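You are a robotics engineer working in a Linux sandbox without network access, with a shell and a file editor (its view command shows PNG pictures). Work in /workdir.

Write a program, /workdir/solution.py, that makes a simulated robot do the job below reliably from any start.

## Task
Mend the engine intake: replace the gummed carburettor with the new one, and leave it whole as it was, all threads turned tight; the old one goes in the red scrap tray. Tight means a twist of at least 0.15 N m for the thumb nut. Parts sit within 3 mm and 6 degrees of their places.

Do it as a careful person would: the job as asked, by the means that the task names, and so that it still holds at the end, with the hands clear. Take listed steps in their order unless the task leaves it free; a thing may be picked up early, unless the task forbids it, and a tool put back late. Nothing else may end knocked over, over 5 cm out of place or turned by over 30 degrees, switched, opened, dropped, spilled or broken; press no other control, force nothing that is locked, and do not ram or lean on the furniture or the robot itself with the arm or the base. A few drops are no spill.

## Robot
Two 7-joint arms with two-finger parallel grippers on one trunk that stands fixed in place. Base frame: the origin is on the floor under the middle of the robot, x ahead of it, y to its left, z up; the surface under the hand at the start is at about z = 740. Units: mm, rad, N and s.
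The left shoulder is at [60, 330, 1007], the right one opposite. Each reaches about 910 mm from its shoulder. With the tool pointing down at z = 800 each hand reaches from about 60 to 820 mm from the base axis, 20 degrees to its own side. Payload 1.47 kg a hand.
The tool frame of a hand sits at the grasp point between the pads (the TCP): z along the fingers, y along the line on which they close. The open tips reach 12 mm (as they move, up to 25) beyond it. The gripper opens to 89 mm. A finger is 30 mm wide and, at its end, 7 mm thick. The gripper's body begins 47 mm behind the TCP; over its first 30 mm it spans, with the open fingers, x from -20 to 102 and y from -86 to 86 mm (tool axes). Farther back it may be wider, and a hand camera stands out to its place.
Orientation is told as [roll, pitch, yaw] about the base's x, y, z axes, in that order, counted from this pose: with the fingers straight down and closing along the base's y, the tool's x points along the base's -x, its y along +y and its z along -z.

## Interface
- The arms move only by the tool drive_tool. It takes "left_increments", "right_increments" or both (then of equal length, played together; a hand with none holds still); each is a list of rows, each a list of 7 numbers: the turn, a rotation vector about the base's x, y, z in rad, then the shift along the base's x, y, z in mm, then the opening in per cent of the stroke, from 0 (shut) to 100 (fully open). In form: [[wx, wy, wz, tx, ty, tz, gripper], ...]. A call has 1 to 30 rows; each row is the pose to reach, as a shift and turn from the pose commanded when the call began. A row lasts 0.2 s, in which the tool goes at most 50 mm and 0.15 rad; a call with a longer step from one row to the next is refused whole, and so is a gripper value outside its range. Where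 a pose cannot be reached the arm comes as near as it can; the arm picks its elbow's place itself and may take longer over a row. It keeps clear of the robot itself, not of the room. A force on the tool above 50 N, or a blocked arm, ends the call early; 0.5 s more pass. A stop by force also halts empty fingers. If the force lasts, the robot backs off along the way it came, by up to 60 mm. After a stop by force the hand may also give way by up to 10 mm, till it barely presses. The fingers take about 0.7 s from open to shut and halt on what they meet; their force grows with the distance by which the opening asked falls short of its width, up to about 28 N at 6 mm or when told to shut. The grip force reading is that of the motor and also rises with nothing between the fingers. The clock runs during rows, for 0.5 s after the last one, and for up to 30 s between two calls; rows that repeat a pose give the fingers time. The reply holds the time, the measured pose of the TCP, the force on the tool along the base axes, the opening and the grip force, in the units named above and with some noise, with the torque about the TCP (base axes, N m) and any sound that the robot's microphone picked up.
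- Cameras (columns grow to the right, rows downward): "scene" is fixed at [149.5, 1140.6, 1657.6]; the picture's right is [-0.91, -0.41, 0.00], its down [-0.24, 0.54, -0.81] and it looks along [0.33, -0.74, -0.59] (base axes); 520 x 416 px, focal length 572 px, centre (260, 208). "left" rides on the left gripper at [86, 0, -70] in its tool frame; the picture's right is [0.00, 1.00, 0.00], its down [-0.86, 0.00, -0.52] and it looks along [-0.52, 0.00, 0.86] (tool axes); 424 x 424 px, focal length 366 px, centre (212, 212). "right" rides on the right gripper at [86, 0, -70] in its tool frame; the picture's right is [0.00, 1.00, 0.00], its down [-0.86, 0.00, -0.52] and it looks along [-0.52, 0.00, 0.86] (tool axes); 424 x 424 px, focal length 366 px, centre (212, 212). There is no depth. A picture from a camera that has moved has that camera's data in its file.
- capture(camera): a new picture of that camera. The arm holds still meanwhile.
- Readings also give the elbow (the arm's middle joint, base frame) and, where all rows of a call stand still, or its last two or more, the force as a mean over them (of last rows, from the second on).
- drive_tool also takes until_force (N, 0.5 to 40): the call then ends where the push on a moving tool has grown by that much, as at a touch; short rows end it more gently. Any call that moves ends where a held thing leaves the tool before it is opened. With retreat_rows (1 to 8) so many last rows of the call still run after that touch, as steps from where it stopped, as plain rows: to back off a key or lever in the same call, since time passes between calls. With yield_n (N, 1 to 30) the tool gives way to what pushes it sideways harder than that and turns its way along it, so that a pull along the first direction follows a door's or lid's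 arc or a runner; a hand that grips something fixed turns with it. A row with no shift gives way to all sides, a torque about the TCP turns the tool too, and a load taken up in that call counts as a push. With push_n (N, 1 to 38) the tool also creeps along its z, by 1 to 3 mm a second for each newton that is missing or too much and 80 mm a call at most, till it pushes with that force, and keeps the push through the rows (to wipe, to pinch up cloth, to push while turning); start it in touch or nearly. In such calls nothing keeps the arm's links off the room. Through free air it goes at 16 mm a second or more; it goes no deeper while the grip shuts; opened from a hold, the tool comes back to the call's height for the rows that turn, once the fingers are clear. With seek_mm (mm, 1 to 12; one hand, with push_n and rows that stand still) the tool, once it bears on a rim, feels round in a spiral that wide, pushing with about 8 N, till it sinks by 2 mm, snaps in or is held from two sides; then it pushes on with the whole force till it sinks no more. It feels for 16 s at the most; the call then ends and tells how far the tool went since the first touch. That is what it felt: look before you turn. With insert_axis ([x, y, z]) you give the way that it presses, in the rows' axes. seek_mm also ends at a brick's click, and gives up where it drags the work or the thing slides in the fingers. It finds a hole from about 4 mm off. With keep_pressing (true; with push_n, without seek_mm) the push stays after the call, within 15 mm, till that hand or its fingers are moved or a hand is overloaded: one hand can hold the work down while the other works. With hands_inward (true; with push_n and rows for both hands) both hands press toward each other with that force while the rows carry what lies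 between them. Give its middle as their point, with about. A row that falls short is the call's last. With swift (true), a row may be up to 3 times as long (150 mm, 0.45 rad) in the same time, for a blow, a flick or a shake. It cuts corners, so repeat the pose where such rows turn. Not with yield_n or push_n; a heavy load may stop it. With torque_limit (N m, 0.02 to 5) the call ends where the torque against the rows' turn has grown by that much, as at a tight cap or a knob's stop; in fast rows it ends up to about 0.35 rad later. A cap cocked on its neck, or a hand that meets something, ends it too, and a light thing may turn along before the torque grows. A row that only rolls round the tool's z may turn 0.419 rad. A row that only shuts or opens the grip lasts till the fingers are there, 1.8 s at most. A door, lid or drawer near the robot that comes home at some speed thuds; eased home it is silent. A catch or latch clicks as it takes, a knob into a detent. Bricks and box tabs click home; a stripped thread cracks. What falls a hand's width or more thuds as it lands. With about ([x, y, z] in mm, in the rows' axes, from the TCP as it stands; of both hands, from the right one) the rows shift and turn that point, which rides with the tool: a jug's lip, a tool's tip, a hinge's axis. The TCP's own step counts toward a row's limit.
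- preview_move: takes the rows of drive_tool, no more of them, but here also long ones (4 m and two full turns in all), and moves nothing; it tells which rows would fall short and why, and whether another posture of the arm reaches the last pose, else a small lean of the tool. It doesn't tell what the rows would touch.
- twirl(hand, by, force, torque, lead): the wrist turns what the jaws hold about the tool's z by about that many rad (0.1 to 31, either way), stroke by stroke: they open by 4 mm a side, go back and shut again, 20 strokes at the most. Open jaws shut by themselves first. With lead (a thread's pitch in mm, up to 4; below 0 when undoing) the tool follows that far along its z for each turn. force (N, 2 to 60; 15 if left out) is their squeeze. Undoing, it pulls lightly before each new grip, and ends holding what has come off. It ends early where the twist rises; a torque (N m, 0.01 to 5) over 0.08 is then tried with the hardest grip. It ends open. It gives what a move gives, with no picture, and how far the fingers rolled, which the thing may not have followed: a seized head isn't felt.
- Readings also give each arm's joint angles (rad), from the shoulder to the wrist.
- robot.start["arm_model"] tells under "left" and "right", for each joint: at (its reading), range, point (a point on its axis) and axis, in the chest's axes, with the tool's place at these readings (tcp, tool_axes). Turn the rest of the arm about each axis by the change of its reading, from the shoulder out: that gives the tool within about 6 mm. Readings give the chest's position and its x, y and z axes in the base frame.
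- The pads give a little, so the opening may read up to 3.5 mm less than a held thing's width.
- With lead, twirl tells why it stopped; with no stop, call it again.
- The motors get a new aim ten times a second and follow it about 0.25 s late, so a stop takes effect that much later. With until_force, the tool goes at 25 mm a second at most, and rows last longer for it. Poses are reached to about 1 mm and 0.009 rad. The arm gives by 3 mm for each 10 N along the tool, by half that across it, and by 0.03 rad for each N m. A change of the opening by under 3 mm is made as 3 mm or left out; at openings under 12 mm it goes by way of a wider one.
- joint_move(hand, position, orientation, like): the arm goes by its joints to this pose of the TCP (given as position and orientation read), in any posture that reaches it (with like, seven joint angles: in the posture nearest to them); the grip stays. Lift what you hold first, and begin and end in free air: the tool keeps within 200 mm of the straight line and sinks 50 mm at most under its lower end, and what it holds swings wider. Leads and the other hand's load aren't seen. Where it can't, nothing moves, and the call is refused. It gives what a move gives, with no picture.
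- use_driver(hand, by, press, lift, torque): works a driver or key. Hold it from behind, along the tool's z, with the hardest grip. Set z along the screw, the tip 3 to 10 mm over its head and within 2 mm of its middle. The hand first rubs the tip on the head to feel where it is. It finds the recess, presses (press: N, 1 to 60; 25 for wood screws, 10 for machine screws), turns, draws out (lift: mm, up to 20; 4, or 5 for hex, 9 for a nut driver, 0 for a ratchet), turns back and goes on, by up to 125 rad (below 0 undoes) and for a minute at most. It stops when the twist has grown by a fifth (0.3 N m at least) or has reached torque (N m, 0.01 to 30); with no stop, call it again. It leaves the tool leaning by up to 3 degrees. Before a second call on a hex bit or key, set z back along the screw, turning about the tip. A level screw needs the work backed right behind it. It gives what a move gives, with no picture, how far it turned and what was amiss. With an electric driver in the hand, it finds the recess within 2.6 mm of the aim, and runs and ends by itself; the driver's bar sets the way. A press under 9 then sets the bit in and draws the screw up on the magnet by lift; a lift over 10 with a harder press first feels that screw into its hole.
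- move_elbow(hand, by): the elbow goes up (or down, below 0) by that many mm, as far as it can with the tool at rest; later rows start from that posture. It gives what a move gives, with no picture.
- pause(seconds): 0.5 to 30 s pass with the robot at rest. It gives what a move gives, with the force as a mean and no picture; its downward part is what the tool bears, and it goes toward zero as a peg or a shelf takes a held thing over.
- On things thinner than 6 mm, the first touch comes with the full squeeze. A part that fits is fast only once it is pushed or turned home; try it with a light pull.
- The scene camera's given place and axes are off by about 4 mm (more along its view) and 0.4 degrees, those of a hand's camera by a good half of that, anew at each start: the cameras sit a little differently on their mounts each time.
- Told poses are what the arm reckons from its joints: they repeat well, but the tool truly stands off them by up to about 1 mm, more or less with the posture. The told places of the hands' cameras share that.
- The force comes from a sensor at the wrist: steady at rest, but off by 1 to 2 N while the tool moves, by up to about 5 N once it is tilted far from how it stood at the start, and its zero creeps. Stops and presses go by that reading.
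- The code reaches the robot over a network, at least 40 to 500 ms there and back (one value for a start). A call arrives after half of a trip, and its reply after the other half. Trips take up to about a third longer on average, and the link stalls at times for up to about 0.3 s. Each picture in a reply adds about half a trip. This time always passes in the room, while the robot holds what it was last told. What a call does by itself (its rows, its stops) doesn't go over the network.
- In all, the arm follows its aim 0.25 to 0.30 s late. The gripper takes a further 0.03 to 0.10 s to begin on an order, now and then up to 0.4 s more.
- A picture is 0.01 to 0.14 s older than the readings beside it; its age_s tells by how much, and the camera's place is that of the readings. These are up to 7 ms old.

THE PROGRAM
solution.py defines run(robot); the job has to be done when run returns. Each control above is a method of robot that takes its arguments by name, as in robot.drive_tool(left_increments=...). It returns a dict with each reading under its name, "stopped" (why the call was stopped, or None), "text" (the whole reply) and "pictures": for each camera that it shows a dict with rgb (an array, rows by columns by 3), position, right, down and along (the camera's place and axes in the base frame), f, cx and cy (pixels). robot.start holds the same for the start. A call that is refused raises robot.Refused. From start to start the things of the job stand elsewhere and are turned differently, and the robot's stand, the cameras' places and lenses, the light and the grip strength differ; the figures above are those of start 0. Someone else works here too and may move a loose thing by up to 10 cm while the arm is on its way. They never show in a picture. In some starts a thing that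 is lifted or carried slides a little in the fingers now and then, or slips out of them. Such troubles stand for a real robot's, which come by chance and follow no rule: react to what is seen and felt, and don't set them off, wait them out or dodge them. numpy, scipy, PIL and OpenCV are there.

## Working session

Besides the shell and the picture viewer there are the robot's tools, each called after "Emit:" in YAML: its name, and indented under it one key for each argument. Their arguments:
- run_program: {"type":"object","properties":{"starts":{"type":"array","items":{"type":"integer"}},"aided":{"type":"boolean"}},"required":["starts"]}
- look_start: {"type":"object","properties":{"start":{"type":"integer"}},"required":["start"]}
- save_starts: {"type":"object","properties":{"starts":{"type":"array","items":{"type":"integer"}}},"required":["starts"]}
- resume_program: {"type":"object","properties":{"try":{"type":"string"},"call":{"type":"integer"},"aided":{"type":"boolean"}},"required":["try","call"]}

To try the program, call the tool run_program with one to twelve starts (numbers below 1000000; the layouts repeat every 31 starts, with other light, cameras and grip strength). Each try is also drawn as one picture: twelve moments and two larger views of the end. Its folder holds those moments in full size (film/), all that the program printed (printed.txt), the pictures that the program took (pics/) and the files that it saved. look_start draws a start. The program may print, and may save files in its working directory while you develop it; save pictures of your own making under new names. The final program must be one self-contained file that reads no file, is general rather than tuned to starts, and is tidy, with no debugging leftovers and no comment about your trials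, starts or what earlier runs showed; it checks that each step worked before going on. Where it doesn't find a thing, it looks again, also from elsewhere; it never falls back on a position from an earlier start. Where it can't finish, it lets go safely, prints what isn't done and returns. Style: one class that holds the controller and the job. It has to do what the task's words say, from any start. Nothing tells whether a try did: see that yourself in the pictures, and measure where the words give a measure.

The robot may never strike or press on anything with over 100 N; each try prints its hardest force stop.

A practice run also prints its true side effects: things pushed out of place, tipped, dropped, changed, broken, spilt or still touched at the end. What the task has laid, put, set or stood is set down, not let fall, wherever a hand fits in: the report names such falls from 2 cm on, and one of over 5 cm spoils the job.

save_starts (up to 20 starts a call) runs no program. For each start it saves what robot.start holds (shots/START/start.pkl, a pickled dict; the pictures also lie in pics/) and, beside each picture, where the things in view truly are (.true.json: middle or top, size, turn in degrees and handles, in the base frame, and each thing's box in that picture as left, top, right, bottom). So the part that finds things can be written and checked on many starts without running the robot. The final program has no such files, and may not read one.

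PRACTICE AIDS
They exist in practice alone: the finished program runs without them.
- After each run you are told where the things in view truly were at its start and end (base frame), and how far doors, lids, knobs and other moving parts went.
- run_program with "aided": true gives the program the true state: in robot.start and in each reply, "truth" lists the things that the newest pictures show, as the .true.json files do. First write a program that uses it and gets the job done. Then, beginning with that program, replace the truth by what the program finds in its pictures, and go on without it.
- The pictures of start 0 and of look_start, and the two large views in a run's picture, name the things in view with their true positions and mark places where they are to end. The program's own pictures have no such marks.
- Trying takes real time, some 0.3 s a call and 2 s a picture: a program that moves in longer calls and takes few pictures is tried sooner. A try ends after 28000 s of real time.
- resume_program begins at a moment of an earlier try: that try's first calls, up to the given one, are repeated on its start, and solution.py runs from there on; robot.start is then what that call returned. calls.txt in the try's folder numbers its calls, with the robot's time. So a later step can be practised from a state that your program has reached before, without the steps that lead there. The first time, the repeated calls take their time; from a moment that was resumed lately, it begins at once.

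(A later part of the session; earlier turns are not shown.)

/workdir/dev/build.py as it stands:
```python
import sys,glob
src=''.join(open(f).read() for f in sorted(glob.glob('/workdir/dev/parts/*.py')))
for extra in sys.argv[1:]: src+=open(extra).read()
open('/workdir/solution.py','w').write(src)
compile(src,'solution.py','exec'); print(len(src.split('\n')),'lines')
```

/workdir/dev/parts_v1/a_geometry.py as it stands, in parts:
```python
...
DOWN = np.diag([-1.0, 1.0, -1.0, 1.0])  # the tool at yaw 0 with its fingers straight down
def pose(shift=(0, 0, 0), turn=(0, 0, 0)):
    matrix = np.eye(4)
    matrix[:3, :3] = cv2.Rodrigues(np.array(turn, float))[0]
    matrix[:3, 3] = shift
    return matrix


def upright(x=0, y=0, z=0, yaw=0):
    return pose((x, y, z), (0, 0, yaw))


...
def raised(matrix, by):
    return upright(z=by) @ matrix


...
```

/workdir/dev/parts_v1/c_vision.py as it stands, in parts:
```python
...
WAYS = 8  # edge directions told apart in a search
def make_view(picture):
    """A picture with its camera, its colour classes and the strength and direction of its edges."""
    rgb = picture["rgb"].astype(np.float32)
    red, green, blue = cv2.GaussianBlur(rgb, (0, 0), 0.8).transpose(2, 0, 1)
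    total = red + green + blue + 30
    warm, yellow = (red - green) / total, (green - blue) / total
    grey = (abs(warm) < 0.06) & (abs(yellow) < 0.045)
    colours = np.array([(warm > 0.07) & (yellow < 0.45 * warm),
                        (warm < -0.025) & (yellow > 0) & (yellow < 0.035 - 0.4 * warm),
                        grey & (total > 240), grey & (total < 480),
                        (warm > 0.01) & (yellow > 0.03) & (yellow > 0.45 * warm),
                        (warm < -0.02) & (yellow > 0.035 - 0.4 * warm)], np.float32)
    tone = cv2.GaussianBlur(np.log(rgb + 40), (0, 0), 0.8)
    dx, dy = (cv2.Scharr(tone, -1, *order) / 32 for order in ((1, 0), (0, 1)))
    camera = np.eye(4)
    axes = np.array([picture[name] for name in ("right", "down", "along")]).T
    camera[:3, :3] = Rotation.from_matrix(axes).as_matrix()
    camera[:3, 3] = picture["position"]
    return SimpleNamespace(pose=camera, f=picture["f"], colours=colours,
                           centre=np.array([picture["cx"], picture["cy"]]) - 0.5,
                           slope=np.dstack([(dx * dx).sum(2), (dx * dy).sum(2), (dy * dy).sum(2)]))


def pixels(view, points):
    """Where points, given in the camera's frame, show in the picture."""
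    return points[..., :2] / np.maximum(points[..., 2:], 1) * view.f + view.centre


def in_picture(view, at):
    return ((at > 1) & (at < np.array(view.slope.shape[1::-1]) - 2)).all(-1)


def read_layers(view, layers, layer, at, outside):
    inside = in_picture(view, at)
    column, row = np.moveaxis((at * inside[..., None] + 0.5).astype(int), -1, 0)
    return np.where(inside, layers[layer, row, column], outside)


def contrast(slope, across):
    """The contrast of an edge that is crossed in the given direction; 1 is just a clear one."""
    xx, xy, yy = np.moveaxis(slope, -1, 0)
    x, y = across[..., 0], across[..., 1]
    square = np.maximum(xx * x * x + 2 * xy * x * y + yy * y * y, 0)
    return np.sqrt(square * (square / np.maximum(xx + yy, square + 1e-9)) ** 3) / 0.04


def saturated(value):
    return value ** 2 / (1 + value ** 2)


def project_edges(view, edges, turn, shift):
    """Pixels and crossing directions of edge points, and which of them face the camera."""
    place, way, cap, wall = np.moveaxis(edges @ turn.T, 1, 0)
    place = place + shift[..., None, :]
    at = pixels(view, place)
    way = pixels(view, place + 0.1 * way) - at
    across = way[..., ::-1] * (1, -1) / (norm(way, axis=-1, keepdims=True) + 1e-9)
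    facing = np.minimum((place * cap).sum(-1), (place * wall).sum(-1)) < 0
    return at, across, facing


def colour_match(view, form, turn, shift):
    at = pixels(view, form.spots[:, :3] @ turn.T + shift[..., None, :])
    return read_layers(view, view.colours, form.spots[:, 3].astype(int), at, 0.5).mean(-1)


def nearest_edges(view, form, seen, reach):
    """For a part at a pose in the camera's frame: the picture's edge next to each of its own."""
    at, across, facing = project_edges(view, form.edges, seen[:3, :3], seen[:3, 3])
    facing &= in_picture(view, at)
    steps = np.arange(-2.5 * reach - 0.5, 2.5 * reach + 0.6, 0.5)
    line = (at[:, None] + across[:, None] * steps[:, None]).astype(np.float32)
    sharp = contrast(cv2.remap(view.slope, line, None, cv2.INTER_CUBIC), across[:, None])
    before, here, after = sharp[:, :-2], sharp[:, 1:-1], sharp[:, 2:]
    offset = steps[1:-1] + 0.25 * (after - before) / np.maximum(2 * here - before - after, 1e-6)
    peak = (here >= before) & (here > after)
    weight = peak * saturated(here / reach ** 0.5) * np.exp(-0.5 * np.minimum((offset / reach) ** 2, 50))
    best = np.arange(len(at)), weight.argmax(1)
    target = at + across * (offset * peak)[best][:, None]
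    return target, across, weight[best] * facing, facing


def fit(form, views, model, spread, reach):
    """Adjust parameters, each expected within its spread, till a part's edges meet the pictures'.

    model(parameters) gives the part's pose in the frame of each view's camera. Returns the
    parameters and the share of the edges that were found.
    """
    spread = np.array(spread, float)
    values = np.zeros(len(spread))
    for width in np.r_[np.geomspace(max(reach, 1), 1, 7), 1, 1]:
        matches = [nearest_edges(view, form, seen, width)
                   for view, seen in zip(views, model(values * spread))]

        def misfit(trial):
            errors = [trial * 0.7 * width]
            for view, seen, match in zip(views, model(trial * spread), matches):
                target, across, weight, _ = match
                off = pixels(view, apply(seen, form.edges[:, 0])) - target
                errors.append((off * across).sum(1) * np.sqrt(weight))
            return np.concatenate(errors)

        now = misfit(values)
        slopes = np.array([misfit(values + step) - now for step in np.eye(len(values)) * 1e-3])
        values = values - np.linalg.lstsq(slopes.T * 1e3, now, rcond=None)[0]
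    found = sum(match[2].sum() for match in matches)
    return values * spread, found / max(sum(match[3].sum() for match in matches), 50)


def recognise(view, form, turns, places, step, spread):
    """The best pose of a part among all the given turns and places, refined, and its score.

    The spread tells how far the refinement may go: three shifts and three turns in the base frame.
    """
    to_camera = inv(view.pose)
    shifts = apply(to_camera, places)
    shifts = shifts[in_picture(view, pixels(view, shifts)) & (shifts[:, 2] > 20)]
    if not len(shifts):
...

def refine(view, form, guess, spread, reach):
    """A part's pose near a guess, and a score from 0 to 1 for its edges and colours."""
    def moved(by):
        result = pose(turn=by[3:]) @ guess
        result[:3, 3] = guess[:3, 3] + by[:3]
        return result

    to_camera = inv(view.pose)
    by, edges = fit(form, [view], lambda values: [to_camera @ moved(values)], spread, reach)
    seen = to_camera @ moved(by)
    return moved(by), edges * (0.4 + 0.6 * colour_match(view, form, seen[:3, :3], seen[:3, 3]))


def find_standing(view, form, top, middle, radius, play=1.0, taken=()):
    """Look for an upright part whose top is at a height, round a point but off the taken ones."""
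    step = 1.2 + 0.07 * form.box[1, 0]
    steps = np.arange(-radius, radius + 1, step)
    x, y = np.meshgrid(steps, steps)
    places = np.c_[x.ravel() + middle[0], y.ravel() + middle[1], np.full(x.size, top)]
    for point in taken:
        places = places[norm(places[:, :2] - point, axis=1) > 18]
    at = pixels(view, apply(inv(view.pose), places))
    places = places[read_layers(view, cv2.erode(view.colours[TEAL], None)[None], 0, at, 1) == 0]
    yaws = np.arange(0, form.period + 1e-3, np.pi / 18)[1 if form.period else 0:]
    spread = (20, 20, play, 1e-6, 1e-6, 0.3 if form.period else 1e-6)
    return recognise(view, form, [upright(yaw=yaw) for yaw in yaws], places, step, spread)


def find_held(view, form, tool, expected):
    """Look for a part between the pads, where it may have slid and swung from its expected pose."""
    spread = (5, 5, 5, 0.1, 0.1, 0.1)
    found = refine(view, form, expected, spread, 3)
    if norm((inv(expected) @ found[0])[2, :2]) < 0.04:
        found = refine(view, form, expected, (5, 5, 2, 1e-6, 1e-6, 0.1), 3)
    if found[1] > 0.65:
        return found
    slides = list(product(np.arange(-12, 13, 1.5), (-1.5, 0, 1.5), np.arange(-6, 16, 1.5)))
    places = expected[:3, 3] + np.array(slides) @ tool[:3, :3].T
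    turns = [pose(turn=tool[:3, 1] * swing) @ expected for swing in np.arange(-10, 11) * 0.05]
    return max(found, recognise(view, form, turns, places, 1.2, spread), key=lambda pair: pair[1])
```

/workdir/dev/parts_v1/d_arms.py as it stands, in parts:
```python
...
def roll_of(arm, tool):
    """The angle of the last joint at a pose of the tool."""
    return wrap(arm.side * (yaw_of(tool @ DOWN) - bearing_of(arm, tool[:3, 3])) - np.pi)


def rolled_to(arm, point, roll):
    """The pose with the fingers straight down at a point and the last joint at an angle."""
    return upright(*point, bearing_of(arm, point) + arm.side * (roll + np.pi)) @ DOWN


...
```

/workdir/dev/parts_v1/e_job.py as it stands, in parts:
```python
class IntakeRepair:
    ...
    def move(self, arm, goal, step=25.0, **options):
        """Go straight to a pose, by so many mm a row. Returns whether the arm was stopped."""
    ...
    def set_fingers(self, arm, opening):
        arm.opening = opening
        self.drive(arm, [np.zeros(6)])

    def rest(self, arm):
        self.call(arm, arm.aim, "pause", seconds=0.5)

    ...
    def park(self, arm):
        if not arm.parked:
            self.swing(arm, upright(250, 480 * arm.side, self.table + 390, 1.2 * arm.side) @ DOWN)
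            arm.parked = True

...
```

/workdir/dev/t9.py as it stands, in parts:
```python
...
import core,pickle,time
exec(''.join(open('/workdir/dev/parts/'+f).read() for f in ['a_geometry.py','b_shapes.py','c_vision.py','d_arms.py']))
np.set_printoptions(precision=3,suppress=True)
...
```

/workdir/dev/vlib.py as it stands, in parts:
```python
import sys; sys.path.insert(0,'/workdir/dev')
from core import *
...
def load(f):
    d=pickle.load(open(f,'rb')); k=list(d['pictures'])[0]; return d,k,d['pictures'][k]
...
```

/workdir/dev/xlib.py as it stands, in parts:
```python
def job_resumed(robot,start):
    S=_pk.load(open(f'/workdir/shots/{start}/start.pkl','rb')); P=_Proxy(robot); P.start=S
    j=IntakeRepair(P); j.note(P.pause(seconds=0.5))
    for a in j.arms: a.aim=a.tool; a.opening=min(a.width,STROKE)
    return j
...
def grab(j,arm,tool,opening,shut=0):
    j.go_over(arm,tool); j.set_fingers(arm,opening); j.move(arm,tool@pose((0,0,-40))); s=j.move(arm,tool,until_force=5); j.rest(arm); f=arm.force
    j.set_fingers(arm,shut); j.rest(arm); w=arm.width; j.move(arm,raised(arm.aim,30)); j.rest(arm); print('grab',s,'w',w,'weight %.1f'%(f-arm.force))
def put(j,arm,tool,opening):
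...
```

```bash
cd /workdir && python3 - <<'E'
import cv2,glob,numpy as np
fs=sorted(glob.glob('runs/019_start0/pics/*_left.png'))
fs=fs[-10:]
ims=[]
for f in fs:
    im=cv2.imread(f)[92:332,92:332]; im=cv2.resize(im,None,fx=2,fy=2,interpolation=cv2.INTER_CUBIC); cv2.putText(im,f[-12:-4],(5,18),0,0.6,(255,0,255),2); ims.append(im)
del ims[5]
cv2.imwrite('view/a.png',np.vstack([np.hstack(ims[i:i+3]) for i in (0,3,6)]))
E
grep -n -A8 'feel_down' runs/019_start0/log.txt | tail -14 | cut -c1-220
```

```text
43- 261.7 #32 . pause l 0  [423.9, -88.9, 833.5] [0.002, -0.417, 1.05] F [-0.1, -0.2, -0.3] T 0.03 w 88.9 q -0.176 -0.949 
44- 261.7 #33 capture left 3
--
82: 316.0 #68 > feel_down left (440.0 -60.0 787.0 y44.3 t63.0) 3
83- 317.4 #69  . drive l 1 {'until_force': 6} [444.1, -72.1, 827.4] [-0.094, 1.08, 0.674] F [-0.2, 0.5, -3.2] T 0.09 w 71.4 q 0.243 -2.402 ['the left wrist leant on something, up to 59 N', 'hardest press of base, trunk o
84: 317.4 #69 < feel_down 40.42
85- 318.5 #70 . drive l 1  [445.6, -71.4, 827.3] [-0.096, 1.079, 0.672] F [-0.9, -0.5, -0.1] T 0.05 w 84.7 q 0.241 -2.4 ['the left wrist leant on something, up to 11 N', 'hardest press of base, trunk or arm so far: 48 N'
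86- 319.8 #71 . drive l 3  [468.7, -47.6, 846.4] [-0.09, 1.079, 0.677] F [-0.8, -0.4, -0.1] T 0.05 w 84.7 q 0.227 -2.377 ['the left wrist leant on something, up to 24 N', 'hardest press of base, trunk or arm so far: 48 N
87- 321.5 #72 . drive l 5  [468.6, -47.7, 946.3] [-0.092, 1.077, 0.675] F [-0.9, -0.1, -0.4] T 0.08 w 84.7 q 0.258 -2.241 ['hardest press of base, trunk or arm so far: 48 N']
88- 322.3 #73 . drive l 1  [467.9, -48.2, 946.5] [-0.094, 1.078, 0.673] F [-0.8, -0.5, 0.0] T 0.04 w 88.9 q 0.258 -2.241 ['hardest press of base, trunk or arm so far: 48 N']
89- 323.7 #74 . drive l 3  [468.5, -48.2, 1040.6] [-0.094, 1.077, 0.676] F [-0.9, -0.6, -0.4] T 0.04 w 88.9 q 0.288 -2.089 ['hardest press of base, trunk or arm so far: 48 N']
90- 325.7 #75 . joint l 0  [427.8, -85.0, 1040.0] [0.002, -0.152, 1.053] F [-0.2, -0.5, -0.2] T 0.0 w 88.9 q 0.01 -1.162 ['hardest press of base, trunk or arm so far: 48 N']
91- 327.9 #76 . drive l 8  [428.0, -85.2, 863.3] [0.002, -0.152, 1.051] F [-0.2, -0.2, -0.1] T 0.01 w 88.9 q -0.019 -1.108 ['hardest press of base, trunk or arm so far: 48 N']
92- 329.0 #77 . pause l 0  [427.6, -85.2, 863.4] [0.002, -0.152, 1.049] F [-0.1, -0.4, 0.0] T 0.01 w 88.9 q -0.019 -1.108 ['hardest press of base, trunk or arm so far: 48 N']
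```

View /workdir/view/a.png

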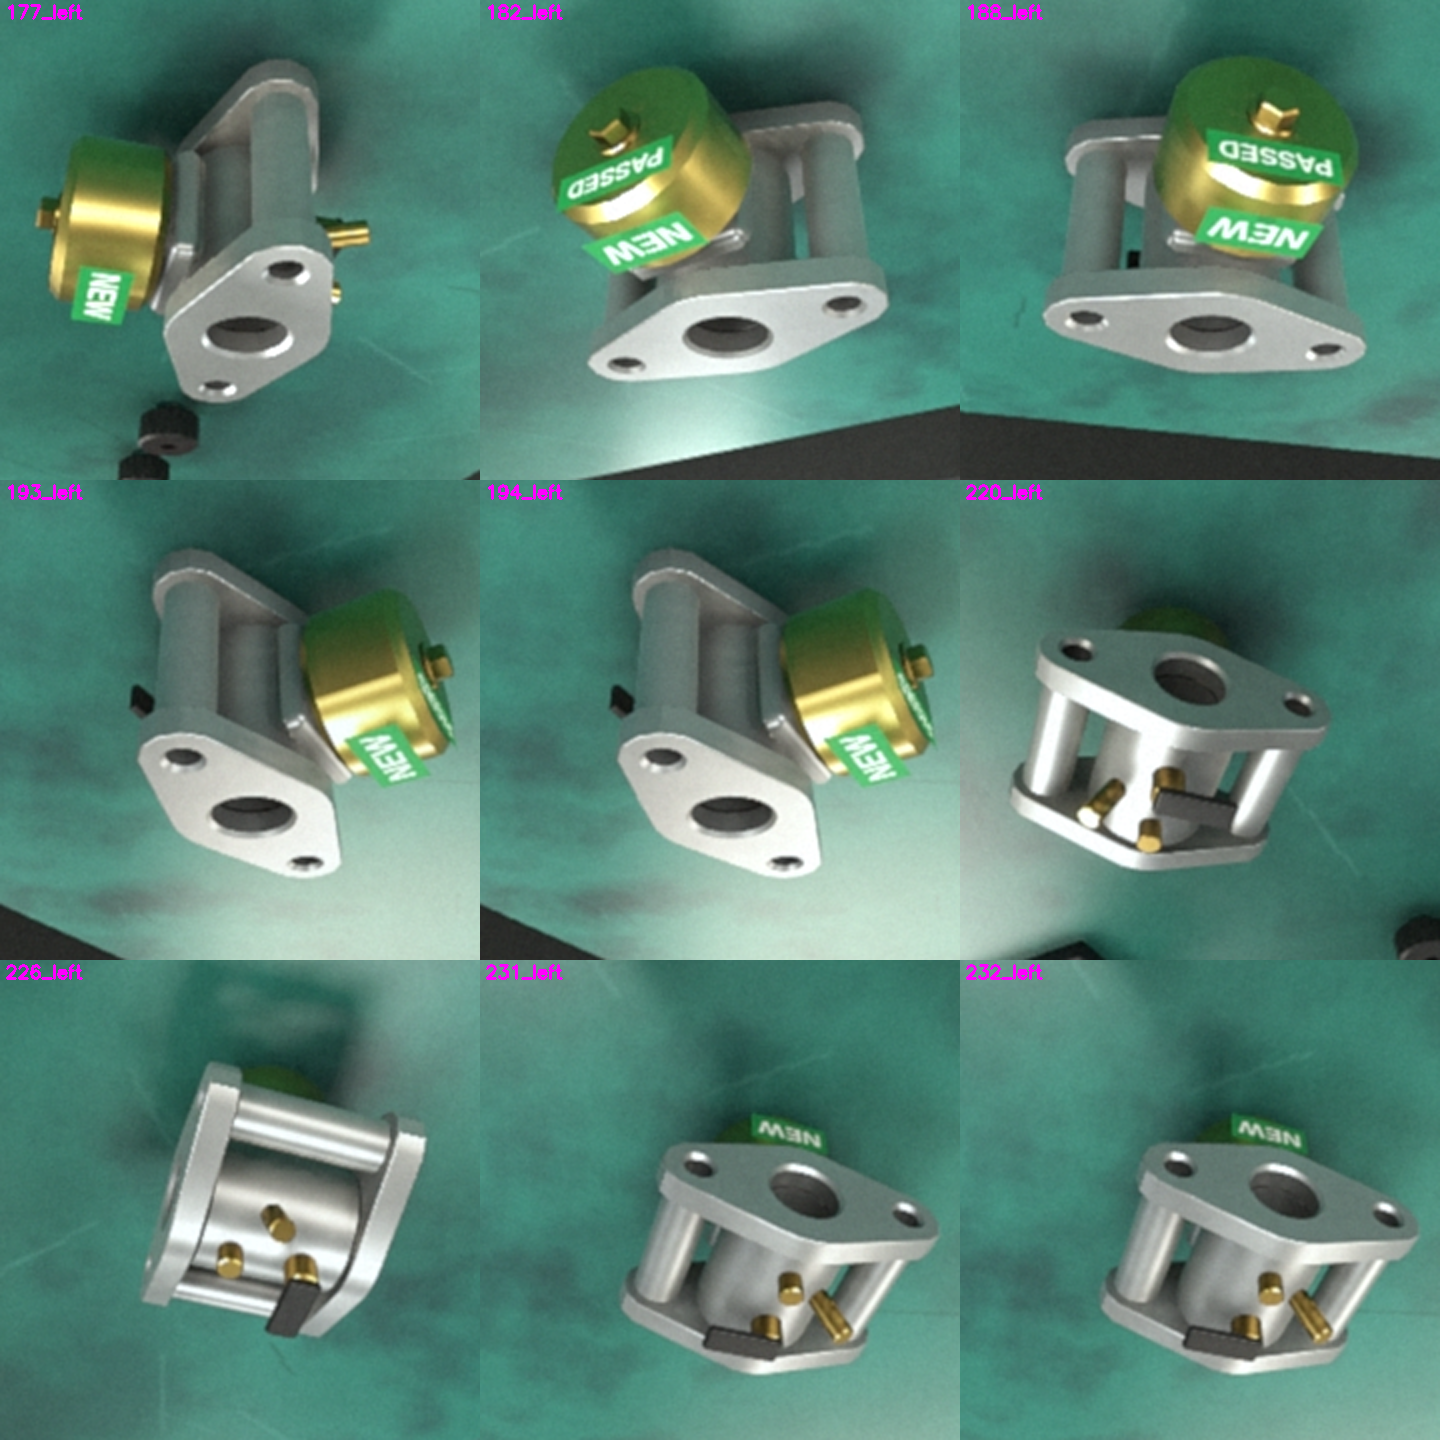

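```bash
cd /workdir && cat > dev/x12.py <<'E'

def things(j,*names):
    return [t for t in j.robot.capture(camera='scene')['truth'] if any(n in t['name'] for n in names)]
def brief(ts): return ' '.join('%s(%d %d %d y%d t%s)'%(t['name'][:5],*t['centre'],t['yaw'],t['tilt']) for t in ts)
def run(robot):
    j=job_resumed(robot,0); L,R=j.arms; j.engine=upright(620,130,910,np.pi/2)
    try:
        j.park(L); j.park(R)
        for k,(c,hs) in enumerate((((430,100),(20,50,100,170)),((431,160),(35,70,130,170)))):
            for h in hs:
                g=rolled_to(L,(*c,769),0); grab(j,L,g,44); j.move(L,raised(L.aim,70)); to=(560,-150-150*k+100) if k==0 else (460,0)
                j.move(L,upright(to[0]-c[0],to[1]-c[1],0)@L.aim); j.move(L,raised(L.aim,h-100)); j.set_fingers(L,44); j.rest(L); j.move(L,raised(L.aim,60)); j.robot.pause(seconds=2)
                ts=[t for t in j.robot.capture(camera='left')['truth'] if 'nut' in t['name']]; ts.sort(key=lambda t:np.hypot(t['centre'][0]-to[0],t['centre'][1]-to[1]))
                print('nut',h,to,brief(ts[:1]))
                if not ts or ts[0]['tilt']: break
                c=ts[0]['centre'][:2]
        for h in (30,70,120,190):
            j.park(L); c=things(j,'cover')[0]; C=upright(*c['centre'][:2],784,np.radians(c['yaw']))
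            g=min([C@upright(z=-22,yaw=y)@DOWN for y in (0,np.pi)],key=lambda t:abs(roll_of(L,t)))
            grab(j,L,g,80); j.move(L,raised(L.aim,h-30)); j.set_fingers(L,80); j.move(L,raised(L.aim,60)); j.robot.capture(camera='left'); j.park(L)
            ts=things(j,'cover','foam','paper','base'); print('cleaner',h,brief(ts))
            if any(t['tilt'] for t in ts) or any('foam' in t['name'] for t in ts): break
        for h in (30,70,120,180):
            j.park(L); c=things(j,'new')[0]; C=upright(*c['centre'],np.radians(c['yaw']))@pose((0,9,25))
            g=min([C@upright(z=9,yaw=y)@DOWN for y in (-np.pi/2,np.pi/2)],key=lambda t:abs(roll_of(L,t)))
            grab(j,L,g,85); j.move(L,raised(L.aim,h-30)); j.set_fingers(L,85); j.move(L,raised(L.aim,60)); j.robot.capture(camera='left'); j.park(L)
            ts=things(j,'new'); print('carb',h,brief(ts))
            if any(t['tilt'] for t in ts): break
    except Exception: print(_tb.format_exc()[-500:])
E
sed -i "s/; print('grab',s,'w',w,'weight %.1f'%(f-arm.force))/; _p('grab',s,'w',w,'weight %.1f'%(f-arm.force))/" dev/xlib.py
python3 dev/build.py dev/hook.py dev/xlib.py dev/x12.py
```

```text
1226 lines
```

Emit:
resume_program:
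  try: "008_start0"
  call: 109
  aided: true

```text
start 0: the program ran to its end; ended at 441 s after 161 calls; force stops 0; side effects: none; picture: runs/020_start0/film.png
truly, at the start (base frame, mm): heat insulator middle [620.0, 130.0, 809.0], turned -90.0 degrees; new carburettor middle [550.0, 299.0, 765.0], turned -73.0 degrees; filter base middle [620.0, 130.0, 874.0], turned -90.0 degrees; air cleaner cover middle [620.0, 130.0, 891.0], turned -90.0 degrees; thumb nut middle [620.0, 157.0, 919.0], turned -90.0 degrees; thumb nut middle [620.0, 103.0, 919.0], turned -90.0 degrees; gummed carburettor middle [611.0, 130.0, 841.0], turned -90.0 degrees; red scrap tray top [651.0, 446.0, 744.0], turned -87.0 degrees
truly, at the end (base frame, mm): heat insulator middle [620.0, 130.0, 809.0], turned -90.0 degrees; new carburettor middle [756.0, 351.0, 765.0], turned -76.0 degrees; filter base middle [429.0, 284.0, 748.0], turned -94.0 degrees; paper element middle [430.0, 283.0, 763.0], turned -93.0 degrees; air cleaner cover middle [429.0, 282.0, 765.0], turned -95.0 degrees; thumb nut middle [545.0, -65.0, 753.0], turned -15.0 degrees; thumb nut middle [450.0, -12.0, 753.0], turned 140.0 degrees; gummed carburettor middle [612.0, 130.0, 841.0], turned -90.0 degrees; red scrap tray top [651.0, 447.0, 744.0], turned -87.0 degrees
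nut 20 (560, -50) thumb(545 -65 753 y-15 t90)
nut 35 (460, 0) thumb(459 1 749 y-137 t0)
nut 70 (460, 0) thumb(450 -12 753 y140 t90)
cleaner 30 filte(421 291 748 y-90 t0) paper(420 291 763 y-91 t0) air c(421 291 765 y-91 t0)
cleaner 70 filte(421 290 748 y-93 t0) paper(421 289 763 y-92 t0) air c(423 289 765 y-92 t0)
cleaner 120 filte(423 289 748 y-91 t0) air c(425 288 765 y-90 t0)
cleaner 190 filte(429 284 748 y-94 t0) air c(429 282 765 y-95 t0)
carb 30 new c(559 299 765 y-80 t0)
carb 70 new c(756 351 765 y-76 t180)
```

```bash
cd /workdir && cat > dev/parts/a_geometry.py <<'E'
"""Replace the gummed carburettor of an engine intake with the new one.

Lengths are in mm and angles in rad; a pose is a 4 x 4 matrix. The frame of a part lies in the
middle of its top face, with x along the line of the studs, y to the back and z up. The pieces
of the air cleaner all share the frame of its cover.
"""
from itertools import product
from types import SimpleNamespace

import cv2
import numpy as np
from numpy.linalg import inv, norm
from scipy.ndimage import maximum_filter1d
from scipy.spatial import ConvexHull
from scipy.spatial.transform import Rotation

# ------------------------------------------------------------------------------------ geometry

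DOWN = np.diag([-1.0, 1.0, -1.0, 1.0])  # the tool at yaw 0 with its fingers straight down


def pose(shift=(0, 0, 0), turn=(0, 0, 0)):
    matrix = np.eye(4)
    matrix[:3, :3] = cv2.Rodrigues(np.array(turn, float))[0]
    matrix[:3, 3] = shift
    return matrix


def upright(x=0, y=0, z=0, yaw=0):
    return pose((x, y, z), (0, 0, yaw))


def apply(matrix, points):
    """Points moved by a pose, or by each of a stack of poses."""
    shift = matrix[:3, 3] if matrix.ndim == 2 else matrix[:, None, :3, 3]
    return np.asarray(points, float) @ np.swapaxes(matrix[..., :3, :3], -1, -2) + shift


def dot(first, second):
    return (first * second).sum(-1)


def unit(vectors):
    return vectors / (norm(vectors, axis=-1, keepdims=True) + 1e-12)


def turn_of(matrix):
    return Rotation.from_matrix(matrix[:3, :3]).as_rotvec()


def way_between(start, goal):
    """The turn and the shift, in the base frame, that lead from one pose to another."""
    return np.r_[turn_of(goal @ inv(start)), goal[:3, 3] - start[:3, 3]]


def yaw_of(matrix):
    return np.arctan2(matrix[1, 0] - matrix[0, 1], matrix[0, 0] + matrix[1, 1])


def tilt_of(matrix):
    return np.arccos(np.clip(matrix[..., 2, 2], -1, 1))


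def wrap(angle):
    return (angle + np.pi) % (2 * np.pi) - np.pi


def raised(matrix, by):
    return upright(z=by) @ matrix


def apart(first, second):
    """The level distance between two poses."""
    return norm(first[:2, 3] - second[:2, 3])


def agree(first, second, distance, angle):
    way = way_between(first, second)
    return norm(way[3:]) < distance and norm(way[:3]) < angle


E
cat > dev/parts/b_shapes.py <<'E'
# -------------------------------------------------------------------------------------- shapes

RED, TEAL, GREY, DARK, BROWN, GREEN, YELLOW = range(7)
STUDS = (-27.0, 27.0)
SIGHT_STEP = np.pi / 12  # between the directions from which a shape's visible points are listed


def circle(radius, x=0.0, y=0.0, corners=24):
    angles = np.arange(corners) * 2 * np.pi / corners
    return np.c_[x + radius * np.cos(angles), y + radius * np.sin(angles)]


def hull(*outlines):
    return cv2.convexHull(np.vstack(outlines).astype(np.float32))[:, 0].astype(float)


def oval(radius):
    return hull(*(circle(radius, x, corners=12) for x in STUDS))


def oblong(xs, ys):
    return hull(list(product(xs, ys)))


def rim(outline, z, count):
    """Points along a sharp, level edge. Each has a place, a direction and no normal."""
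    closed = np.vstack([outline, outline[:1]])
    sides = np.diff(closed, axis=0)
    length = np.r_[0, np.cumsum(norm(sides, axis=1))]
    along = (np.arange(count) + 0.5) * length[-1] / count
    side = np.searchsorted(length, along) - 1
    points = np.zeros((count, 3, 3))
    points[:, 1, :2] = unit(sides[side])
    points[:, 0, :2] = closed[side] + points[:, 1, :2] * (along - length[side])[:, None]
    points[:, 0, 2] = z
    return points


def flank(outline, heights):
    """Points on a round wall with their normals; they make an edge where the sight grazes them."""
    normals = unit(outline - outline.mean(0))
    return np.array([((*point, z), (0, 0, 1), (*normal, 0))
                     for point, normal in zip(outline, normals) for z in heights])


def body(outline, top, bottom, edges=(), colours=(), frame=np.eye(4)):
    """A convex prism with its edge points and its coloured spots, given as (colour, xs, ys, zs)."""
    edges = np.concatenate([np.zeros((0, 3, 3)), *edges]) @ frame[:3, :3].T
    edges[:, 0] += frame[:3, 3]
    spots = [(*apply(frame, place), colour) for colour, *axes in colours for place in product(*axes)]
    corners = apply(frame, [(*point, z) for point in outline for z in (top, bottom)])
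    return SimpleNamespace(corners=corners, edges=edges, spots=np.reshape(spots, (-1, 4)))


def shown(form, eye):
    """Which of a shape's edge points, and then of its spots, are seen from a point in its frame."""
    points = np.vstack([form.edges[:, 0], form.spots[:, :3]])
    rays = unit(eye - points)
    seen = np.ones(len(points), bool)
    sideways = norm(np.cross(rays[:len(form.edges)], form.edges[:, 1]), axis=1)
    facing = dot(rays[:len(form.edges)], form.edges[:, 2]) / (sideways + 1e-9)
    seen[:len(form.edges)] = (sideways > 0.3) & (facing > -0.05) & (facing < 0.22)
    for planes in form.solids:
        rate = rays[seen] @ planes[:, :3].T + 1e-9
        distance = -(points[seen] @ planes[:, :3].T + planes[:, 3]) / rate
        enter = np.where(rate < 0, distance, 0).max(1)
        seen[seen] = np.where(rate > 0, distance, np.inf).min(1) - enter < 2
    return seen


def shape(bodies, period, turns=(np.eye(4),)):
    """What a part looks like, with its period of symmetry and the turns in which it can rest."""
    corners = np.vstack([each.corners for each in bodies])
    form = SimpleNamespace(
        edges=np.concatenate([each.edges for each in bodies]),
        spots=np.vstack([each.spots for each in bodies]),
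        solids=[np.unique(ConvexHull(each.corners).equations.round(4), axis=0) for each in bodies],
        corners=corners, box=np.array([corners.min(0), corners.max(0)]), period=period,
        rests=[raised(turn, -apply(turn, corners)[:, 2].min()) for turn in turns])
    form.shown = np.array([[shown(form, apply(upright(yaw=around) @ pose(turn=(0, down, 0)), (0, 0, 300)))
                            for around in np.arange(24) * SIGHT_STEP]
                           for down in np.arange(13) * SIGHT_STEP])
    return form


def thumb_nut(frame=np.eye(4)):
    head, hub = circle(12.5), circle(6.5)
    return [body(head, -1.2, -11.5, frame=frame,
                 edges=[rim(head, -1.2, 20), rim(head, -11.5, 20), flank(head, (-3, -6, -9))],
                 colours=[(DARK, (-12.3, 12.3), (0,), (-4, -8)), (DARK, (0,), (-12.3, 12.3), (-4, -8)),
                          (DARK, (-7, 7), (-7, 7), (-11.5,))]),
            body(circle(11.5), 0, -1.2, frame=frame,
                 edges=[rim(circle(11.5), 0, 28), rim(circle(3.1), 0, 20)],
                 colours=[(DARK, (-6, 6), (-6, 6), (0,))]),
            body(hub, -11.5, -18, frame=frame,
                 edges=[rim(hub, -18, 20), rim(circle(3.1), -18, 12), flank(hub, (-13.5, -16))])]


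def carburettor(metal, label):
    flange = hull(circle(18), *(circle(9, x, corners=12) for x in STUDS))
    flanges = [body(flange, 0, -6.5, frame=frame,
                    edges=[rim(flange, 0, 72), rim(flange, -6.5, 48), rim(circle(8.9), -0.8, 28),
                           *(rim(circle(3.4, x), -0.8, 14) for x in STUDS)],
                    colours=[(metal, (-17, 17), (-5, 5), (0,)), (metal, (0,), (-13.5, 13.5), (0,)),
                             (metal, (-17, 17), (-13, 13), (-3.2,))])
               for frame in (np.eye(4), pose((0, 0, -50), (np.pi, 0, 0)))]
    tubes = [body(circle(6.5, x), -6.5, -43.5, [flank(circle(6.5, x), np.linspace(-10, -40, 6))])
             for x in STUDS]
    drum = circle(18)
    bowl = body(drum, 43, 22, frame=pose((0, 0, -25), (np.pi / 2, 0, 0)),
                edges=[rim(drum, 41, 36), flank(drum, (24, 28, 32, 36, 40))],
                colours=[(label, (-9, 0, 9), (6.5, 12.5), (43,)), (label, (-8, 0, 8), (18,), (29.5, 36))])
    lever = oblong((-20, 2), (22, 25))
    return shape([*flanges, *tubes, bowl, body(circle(14), -6.5, -43.5),
                  body(lever, -30, -36, [rim(lever, z, 14) for z in (-30, -36)],
                       [(DARK, (-16, -10, -4), (25,), (-33,))])], 2 * np.pi,
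                 [np.eye(4), DOWN, *(pose(turn=(np.pi / 2, 0, 0)) @ upright(yaw=turn)
                                     for turn in (0, -1.19, 1.19, -2.63, 2.63))])


def ring(outer, inner, top, bottom, colour):
    """A piece of the air cleaner with an oval wall."""
    middle = (outer + inner) / 2
    return body(oval(outer), top, bottom,
                [rim(oval(outer), top, 72), rim(oval(inner), top, 56), rim(oval(outer), bottom, 48)],
                [(colour, (-20, 0, 20), (-middle, middle), (top,)),
                 (colour, (-27 - middle, 27 + middle), (0,), (top,))])


COVER = body(oval(29.7), 0, -39, [rim(oval(29.7), 0, 112), rim(oval(29.7), -39.2, 64),
                                  *(rim(circle(3.5, x), -0.3, 16) for x in STUDS)],
             [(RED, (-40, -15, 15, 40), (-19, 19), (0,))])
FOAM = ring(26.5, 21.5, -6, -39, YELLOW)
ELEMENT = ring(21, 14, -3, -39, BROWN)
COLLAR = ring(13.5, 11, -27, -39, DARK)
PLATE = body(oval(29.7), -39, -44, [rim(oval(29.7), z, 72) for z in (-39, -44)],
             [(DARK, (-20, 0, 20), (-28.3, 28.3), (-39,)), (DARK, (-55, 55), (0,), (-39,))])
TRAY_OUTLINE = hull(*(circle(10, x, y) for x in (-65, 65) for y in (-50, 50)))

NUT = shape(thumb_nut(), 0, [pose(turn=(0, turn, 0)) for turn in (0, 0.79, np.pi / 2, np.pi)])
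CLEANER = shape([COVER, body(oval(29.7), -39, -44)], np.pi)
INTAKE = shape([COVER, *thumb_nut(upright(STUDS[0], 0, 18)), *thumb_nut(upright(STUDS[1], 0, 18))], np.pi)
OLD_CARBURETTOR = carburettor(BROWN, RED)
NEW_CARBURETTOR = carburettor(GREY, GREEN)
TRAY = shape([body(TRAY_OUTLINE, 0, -35, [rim(TRAY_OUTLINE, 0, 96), rim(TRAY_OUTLINE, -35, 48)],
                   [(RED, (-60, -30, 30, 60), (-45, 0, 45), (0,))])], np.pi)

E
python3 - <<'E'
s=open('/workdir/dev/parts_v1/c_vision.py').read()
s=s.replace("""                        (warm < -0.02) & (yellow > 0.035 - 0.4 * warm)], np.float32)""","""                        (warm < -0.02) & (yellow > 0.035 - 0.4 * warm),
                        (yellow > 0.15) & (abs(warm) < 0.4 * yellow)], np.float32)""")
a=s.index("def project_edges"); b=s.index("    steps = np.arange(-2.5")
s=s[:a]+'''def project_edges(view, edges, turn, shift):
    """The pixels of edge points and the directions in which the edges are crossed there."""
    place, way, _ = np.moveaxis(edges @ turn.T, 1, 0)
    place = place + shift[..., None, :]
    at = pixels(view, place)
    return at, unit(pixels(view, place + 0.1 * way) - at)[..., ::-1] * (1, -1)


def colour_match(view, form, turn, shift, visible):
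    """The share of a part's visible spots that have their colour."""
    at = pixels(view, form.spots[:, :3] @ turn.T + shift[..., None, :])
    match = read_layers(view, view.colours, form.spots[:, 3].astype(int), at, 0.5)
    return dot(match, visible) / np.maximum(visible.sum(-1), 1)


def nearest_edges(view, form, seen, reach):
    """For a part at a pose in the camera's frame: the picture's edge next to each of its own."""
    edges = form.edges[shown(form, inv(seen)[:3, 3])[:len(form.edges)]]
    at, across = project_edges(view, edges, seen[:3, :3], seen[:3, 3])
    inside = in_picture(view, at)
'''+s[b:]
s=s.replace("return target, across, weight[best] * facing, facing","return edges[inside, 0], target[inside], across[inside], weight[best][inside]")
s=s.replace("""                target, across, weight, _ = match
                off = pixels(view, apply(seen, form.edges[:, 0])) - target
                errors.append((off * across).sum(1) * np.sqrt(weight))""","""                points, target, across, weight = match
                errors.append(dot(pixels(view, apply(seen, points)) - target, across) * np.sqrt(weight))""")
s=s.replace("""    found = sum(match[2].sum() for match in matches)
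    return values * spread, found / max(sum(match[3].sum() for match in matches), 50)""","""    weights = np.concatenate([match[3] for match in matches])
    return values * spread, weights.sum() / max(len(weights), 50)""")
a=s.index("def recognise")
s=s[:a]+'''def refine(view, form, guess, spread, reach):
    """A part's pose near a guess, and a score from 0 to 1 for its edges and colours.

    The spread tells how far it may be off: three shifts and three turns in the base frame.
    """
    def moved(by):
        result = pose(turn=by[3:]) @ guess
        result[:3, 3] = guess[:3, 3] + by[:3]
        return result

    to_camera = inv(view.pose)
    by, edges = fit(form, [view], lambda values: [to_camera @ moved(values)], spread, reach)
    seen = to_camera @ moved(by)
    visible = shown(form, inv(seen)[:3, 3])[len(form.edges):]
    return moved(by), edges * (0.4 + 0.6 * colour_match(view, form, seen[:3, :3], seen[:3, 3], visible))


def sight_lines(turn, shifts):
    """For a part at some places in the camera's frame: the index into its list of visible points."""
    x, y, z = (-shifts @ turn).T
    return (np.round(np.arctan2(np.hypot(x, y), z) / SIGHT_STEP).astype(int),
            np.round(np.arctan2(y, x) / SIGHT_STEP).astype(int))


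def recognise(view, form, poses, offsets, step, spread):
    """Try some poses of a part, each shifted by all offsets. Returns the best few with their scores."""
    to_camera, count = inv(view.pose), len(form.edges)
    offsets = offsets @ to_camera[:3, :3].T
    trials = [(seen[:3, :3], offsets + seen[:3, 3]) for seen in to_camera @ np.array(poses)]
    colour = np.array([colour_match(view, form, *trial, form.shown[..., count:][sight_lines(*trial)])
                       * in_picture(view, pixels(view, trial[1])) for trial in trials])
    likely = colour >= max(colour.max(initial=0) - 0.35, 0.3)
    if not likely.any():
        return []
    slack = max(step * view.f / np.median(trials[0][1][likely.any(0), 2]), 2)
    angles = np.arange(WAYS) * np.pi / WAYS
    layers = np.array([cv2.dilate(saturated(contrast(view.slope, across)).astype(np.float32),
                                  np.ones((int(slack / 1.5) * 2 + 1,) * 2))
                       for across in np.c_[np.cos(angles), np.sin(angles)]])
    layers -= 0.6 * layers.mean(0)
    score = np.full(colour.shape, -1.0)
    for index, (turn, shifts) in enumerate(trials):
        chosen = np.flatnonzero(likely[index])
        visible = form.shown[..., :count:2][sight_lines(turn, shifts[chosen])]
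        at, across = project_edges(view, form.edges[::2][visible.any(0)], turn, shifts[chosen])
        way = np.round(np.arctan2(across[..., 1], across[..., 0]) * WAYS / np.pi).astype(int) % WAYS
        edges = dot(read_layers(view, layers, way, at, 0.15), visible[:, visible.any(0)])
        score[index, chosen] = edges / np.maximum(visible.sum(1), 1) + 0.4 * colour[index, chosen]
    found = []
    while len(found) < 8 and score.max() > 0:
        index, place = np.unravel_index(score.argmax(), score.shape)
        seen = np.eye(4)
        seen[:3, :3], seen[:3, 3] = trials[index][0], trials[index][1][place]
        found.append(refine(view, form, view.pose @ seen, spread, slack))
        similar = [np.trace(turn.T @ seen[:3, :3]) > 2.75 for turn, _ in trials]
        score[np.ix_(similar, norm(offsets - offsets[place], axis=1) < 2.5 * step)] = -1
    return found


def find_resting(view, form, rests, middle, radius, play=1.0, taken=()):
    """Look for a part in any of some resting poses round a point, but off the taken points."""
    size = form.box[1, 0]
    step = 1.2 + 0.07 * size
    steps = np.arange(-radius, radius + 1, step)
    offsets = np.array(np.meshgrid(steps + middle[0], steps + middle[1], 0.0)).reshape(3, -1).T
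    for point in taken:
        offsets = offsets[norm(offsets[:, :2] - point, axis=1) > 18]
    seen = apply(inv(view.pose), offsets + apply(rests[0], form.box.mean(0)) * (0, 0, 1))
    table = cv2.distanceTransform(view.colours[TEAL].astype(np.uint8), cv2.DIST_L2, 3)
    into_table = read_layers(view, table[None], 0, pixels(view, seen), np.inf) * seen[:, 2] / view.f
    offsets = offsets[(seen[:, 2] > 20) & (into_table < 0.5 * size)]
    poses = []
    for rest in rests:
        period = form.period if abs(rest[2, 2]) > 0.99 else 2 * np.pi
        poses += [upright(yaw=yaw) @ rest for yaw in np.arange(0, max(period - 0.01, 0.01), np.pi / 18)]
    return recognise(view, form, poses, offsets, step, (20, 20, play, 1e-6, 1e-6, 0.3))


def best_of(candidates):
    return max(candidates, key=lambda candidate: candidate[1], default=(None, 0.0))


def find_held(view, form, tool, expected):
    """Look for a part between the pads, where it may have slid and swung from its expected pose."""
    spread = (5, 5, 5, 0.1, 0.1, 0.1)
    found = refine(view, form, expected, spread, 3)
    if norm((inv(expected) @ found[0])[2, :2]) < 0.04:
        found = refine(view, form, expected, (5, 5, 2, 1e-6, 1e-6, 0.1), 3)
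    if found[1] > 0.65:
        return found
    slides = list(product(np.arange(-12, 13, 1.5), (-1.5, 0, 1.5), np.arange(-6, 16, 1.5)))
    swings = [expected @ pose(turn=tool[:3, 1] @ expected[:3, :3] * swing)
              for swing in np.arange(-10, 11) * 0.05]
    return best_of([found, *recognise(view, form, swings, slides @ tool[:3, :3].T, 1.2, spread)])


'''
open('/workdir/dev/parts/c_vision.py','w').write(s)
E
cat > dev/v2.py <<'E'
import sys,time; sys.path.insert(0,'/workdir/dev')
import vlib; from vlib import load,truth,tpose,start_truth,glob,pickle
t0=time.time()
exec(''.join(open('/workdir/dev/parts/'+f).read() for f in ['a_geometry.py','b_shapes.py','c_vision.py']))
LOAD=time.time()-t0
def draw(p,v,form,T,sc=2,txt='',crop=None):
    im=cv2.resize(p['rgb'][:,:,::-1],None,fx=sc,fy=sc,interpolation=cv2.INTER_CUBIC)
    if T is not None:
        seen=inv(v.pose)@T
        pts,tg,ac,w=nearest_edges(v,form,seen,1)
        for a,ww in zip(pixels(v,apply(seen,pts)),w): cv2.circle(im,tuple(((a+0.5)*sc).astype(int)),1,(0,255,255) if ww>0.4 else (255,0,255),-1)
        vis=shown(form,inv(seen)[:3,3])[len(form.edges):]; at=pixels(v,apply(seen,form.spots[:,:3]))
        m=read_layers(v,v.colours,form.spots[:,3].astype(int),at,0.5)
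        for a,k in zip(at[vis],m[vis]): cv2.circle(im,tuple(((a+0.5)*sc).astype(int)),2,(255,128,0) if k else (0,0,255),-1)
        if crop:
            c=((pixels(v,apply(seen,form.box.mean(0)))+0.5)*sc).astype(int); im=np.pad(im,((crop,crop),(crop,crop),(0,0)))
            c=np.clip(c,0,np.array(im.shape[1::-1])-2*crop)+crop; im=im[c[1]-crop//2:c[1]+crop//2,c[0]-crop//2:c[0]+crop//2].copy()
    cv2.putText(im,txt,(5,18),0,0.55,(255,255,255),2)
    return im
def sheet(ims,cols,out='view/a.png'):
    H=max(i.shape[0] for i in ims);W=max(i.shape[1] for i in ims)
    ims=[np.pad(i,((0,H-i.shape[0]),(0,W-i.shape[1]),(0,0))) for i in ims]
    while len(ims)%cols: ims.append(np.zeros_like(ims[0]))
    cv2.imwrite(out,np.vstack([np.hstack(ims[i:i+cols]) for i in range(0,len(ims),cols)]))
def rest_no(form,T): return int(np.argmax([r[2,:3]@T[2,:3] for r in form.rests]))
def find(v,form,floor,mid,rad,rests=None): return sorted(find_resting(v,form,[raised(r,floor) for r in (form.rests if rests is None else [form.rests[i] for i in rests])],mid,rad),key=lambda c:-c[1])
def summary(form,cs):
    d={}
    for T,s in cs: d.setdefault(rest_no(form,T),s)
    return ' '.join('r%d:%.2f'%kv for kv in d.items())
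E
sed -n 1,30p dev/vlib.py; python3 - <<'E'
exec(open('/workdir/dev/v2.py').read())
print(LOAD, len(NUT.edges), len(NEW_CARBURETTOR.edges))
ims=[]
for n in (177,182,188,193,220,226,231):
    p=load(f'runs/019_start0/pics/{n}_left'); v=make_view(p); t=time.time(); cs=find(v,NEW_CARBURETTOR,740,(445,-60),40); print(n,summary(NEW_CARBURETTOR,cs),cs[0][0][:3,3].round(1),'%.1fs'%(time.time()-t))
    ims.append(draw(p,v,NEW_CARBURETTOR,cs[0][0],2.5,str(n),520))
for n in (249,255):
    p=load(f'runs/018_start0/pics/{n}_left'); v=make_view(p); t=time.time(); cs=find(v,NUT,740,(400,-60),40); print(n,summary(NUT,cs),cs[0][0][:3,3].round(1),'%.1fs'%(time.time()-t))
    ims.append(draw(p,v,NUT,cs[0][0],5,str(n),520))
sheet(ims,3)
E
```

```text
import sys; sys.path.insert(0,'/workdir/dev')
from core import *
import glob,json
def load(f):
    d=pickle.load(open(f,'rb')); k=list(d['pictures'])[0]; return d,k,d['pictures'][k]
def camT(p):
    T=np.eye(4); T[:3,:3]=Rotation.from_matrix(np.array([p['right'],p['down'],p['along']]).T).as_matrix(); T[:3,3]=p['position']; return T
def proj(p,C,P):
    Q=apply(np.linalg.inv(C),P); return Q[...,:2]/Q[...,2:]*p['f']+[p['cx']-0.5,p['cy']-0.5]
def rect(p,C,T,half,res):
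    g=np.arange(-half,half+res/2,res); X,Y=np.meshgrid(g,-g)
    uv=proj(p,C,apply(T,np.stack([X,Y,0*X],-1))).astype('f4')
    return cv2.remap(p['rgb'],uv[...,0],uv[...,1],cv2.INTER_CUBIC)
def truth(d,name):
    return [t for t in d['truth'] if t['name']==name]
def tpose(t,z=None):
    c=t.get('centre',t.get('top')); return upright(c[0],c[1],c[2] if z is None else z,np.radians(t['yaw']))
def grid(im,half,res,step=10):
    im=im[:,:,::-1].copy()
    for v in range(-int(half//step)*step,int(half)+1,step):
        k=int(round((v+half)/res))
        for w in range(-int(half//step)*step,int(half)+1,step):
            cv2.circle(im,(k,int(round((half-w)/res))),1,(255,255,0),-1)
    return im
def start_truth(s):
    T={}
    for c in ['scene','left','right']:
        for t in json.load(open(f'/workdir/shots/{s}/pics/000_{c}.true.json'))['things']: T.setdefault(t['name'],t)
    return T
1.534184217453003 240 824Traceback (most recent call last):
  File "<stdin>", line 5, in <module>
  File "/workdir/dev/vlib.py", line 5, in load
    d=pickle.load(open(f,'rb')); k=list(d['pictures'])[0]; return d,k,d['pictures'][k]
                  ~~~~^^^^^^^^
FileNotFoundError: [Errno 2] No such file or directory: 'runs/019_start0/pics/177_left'
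```

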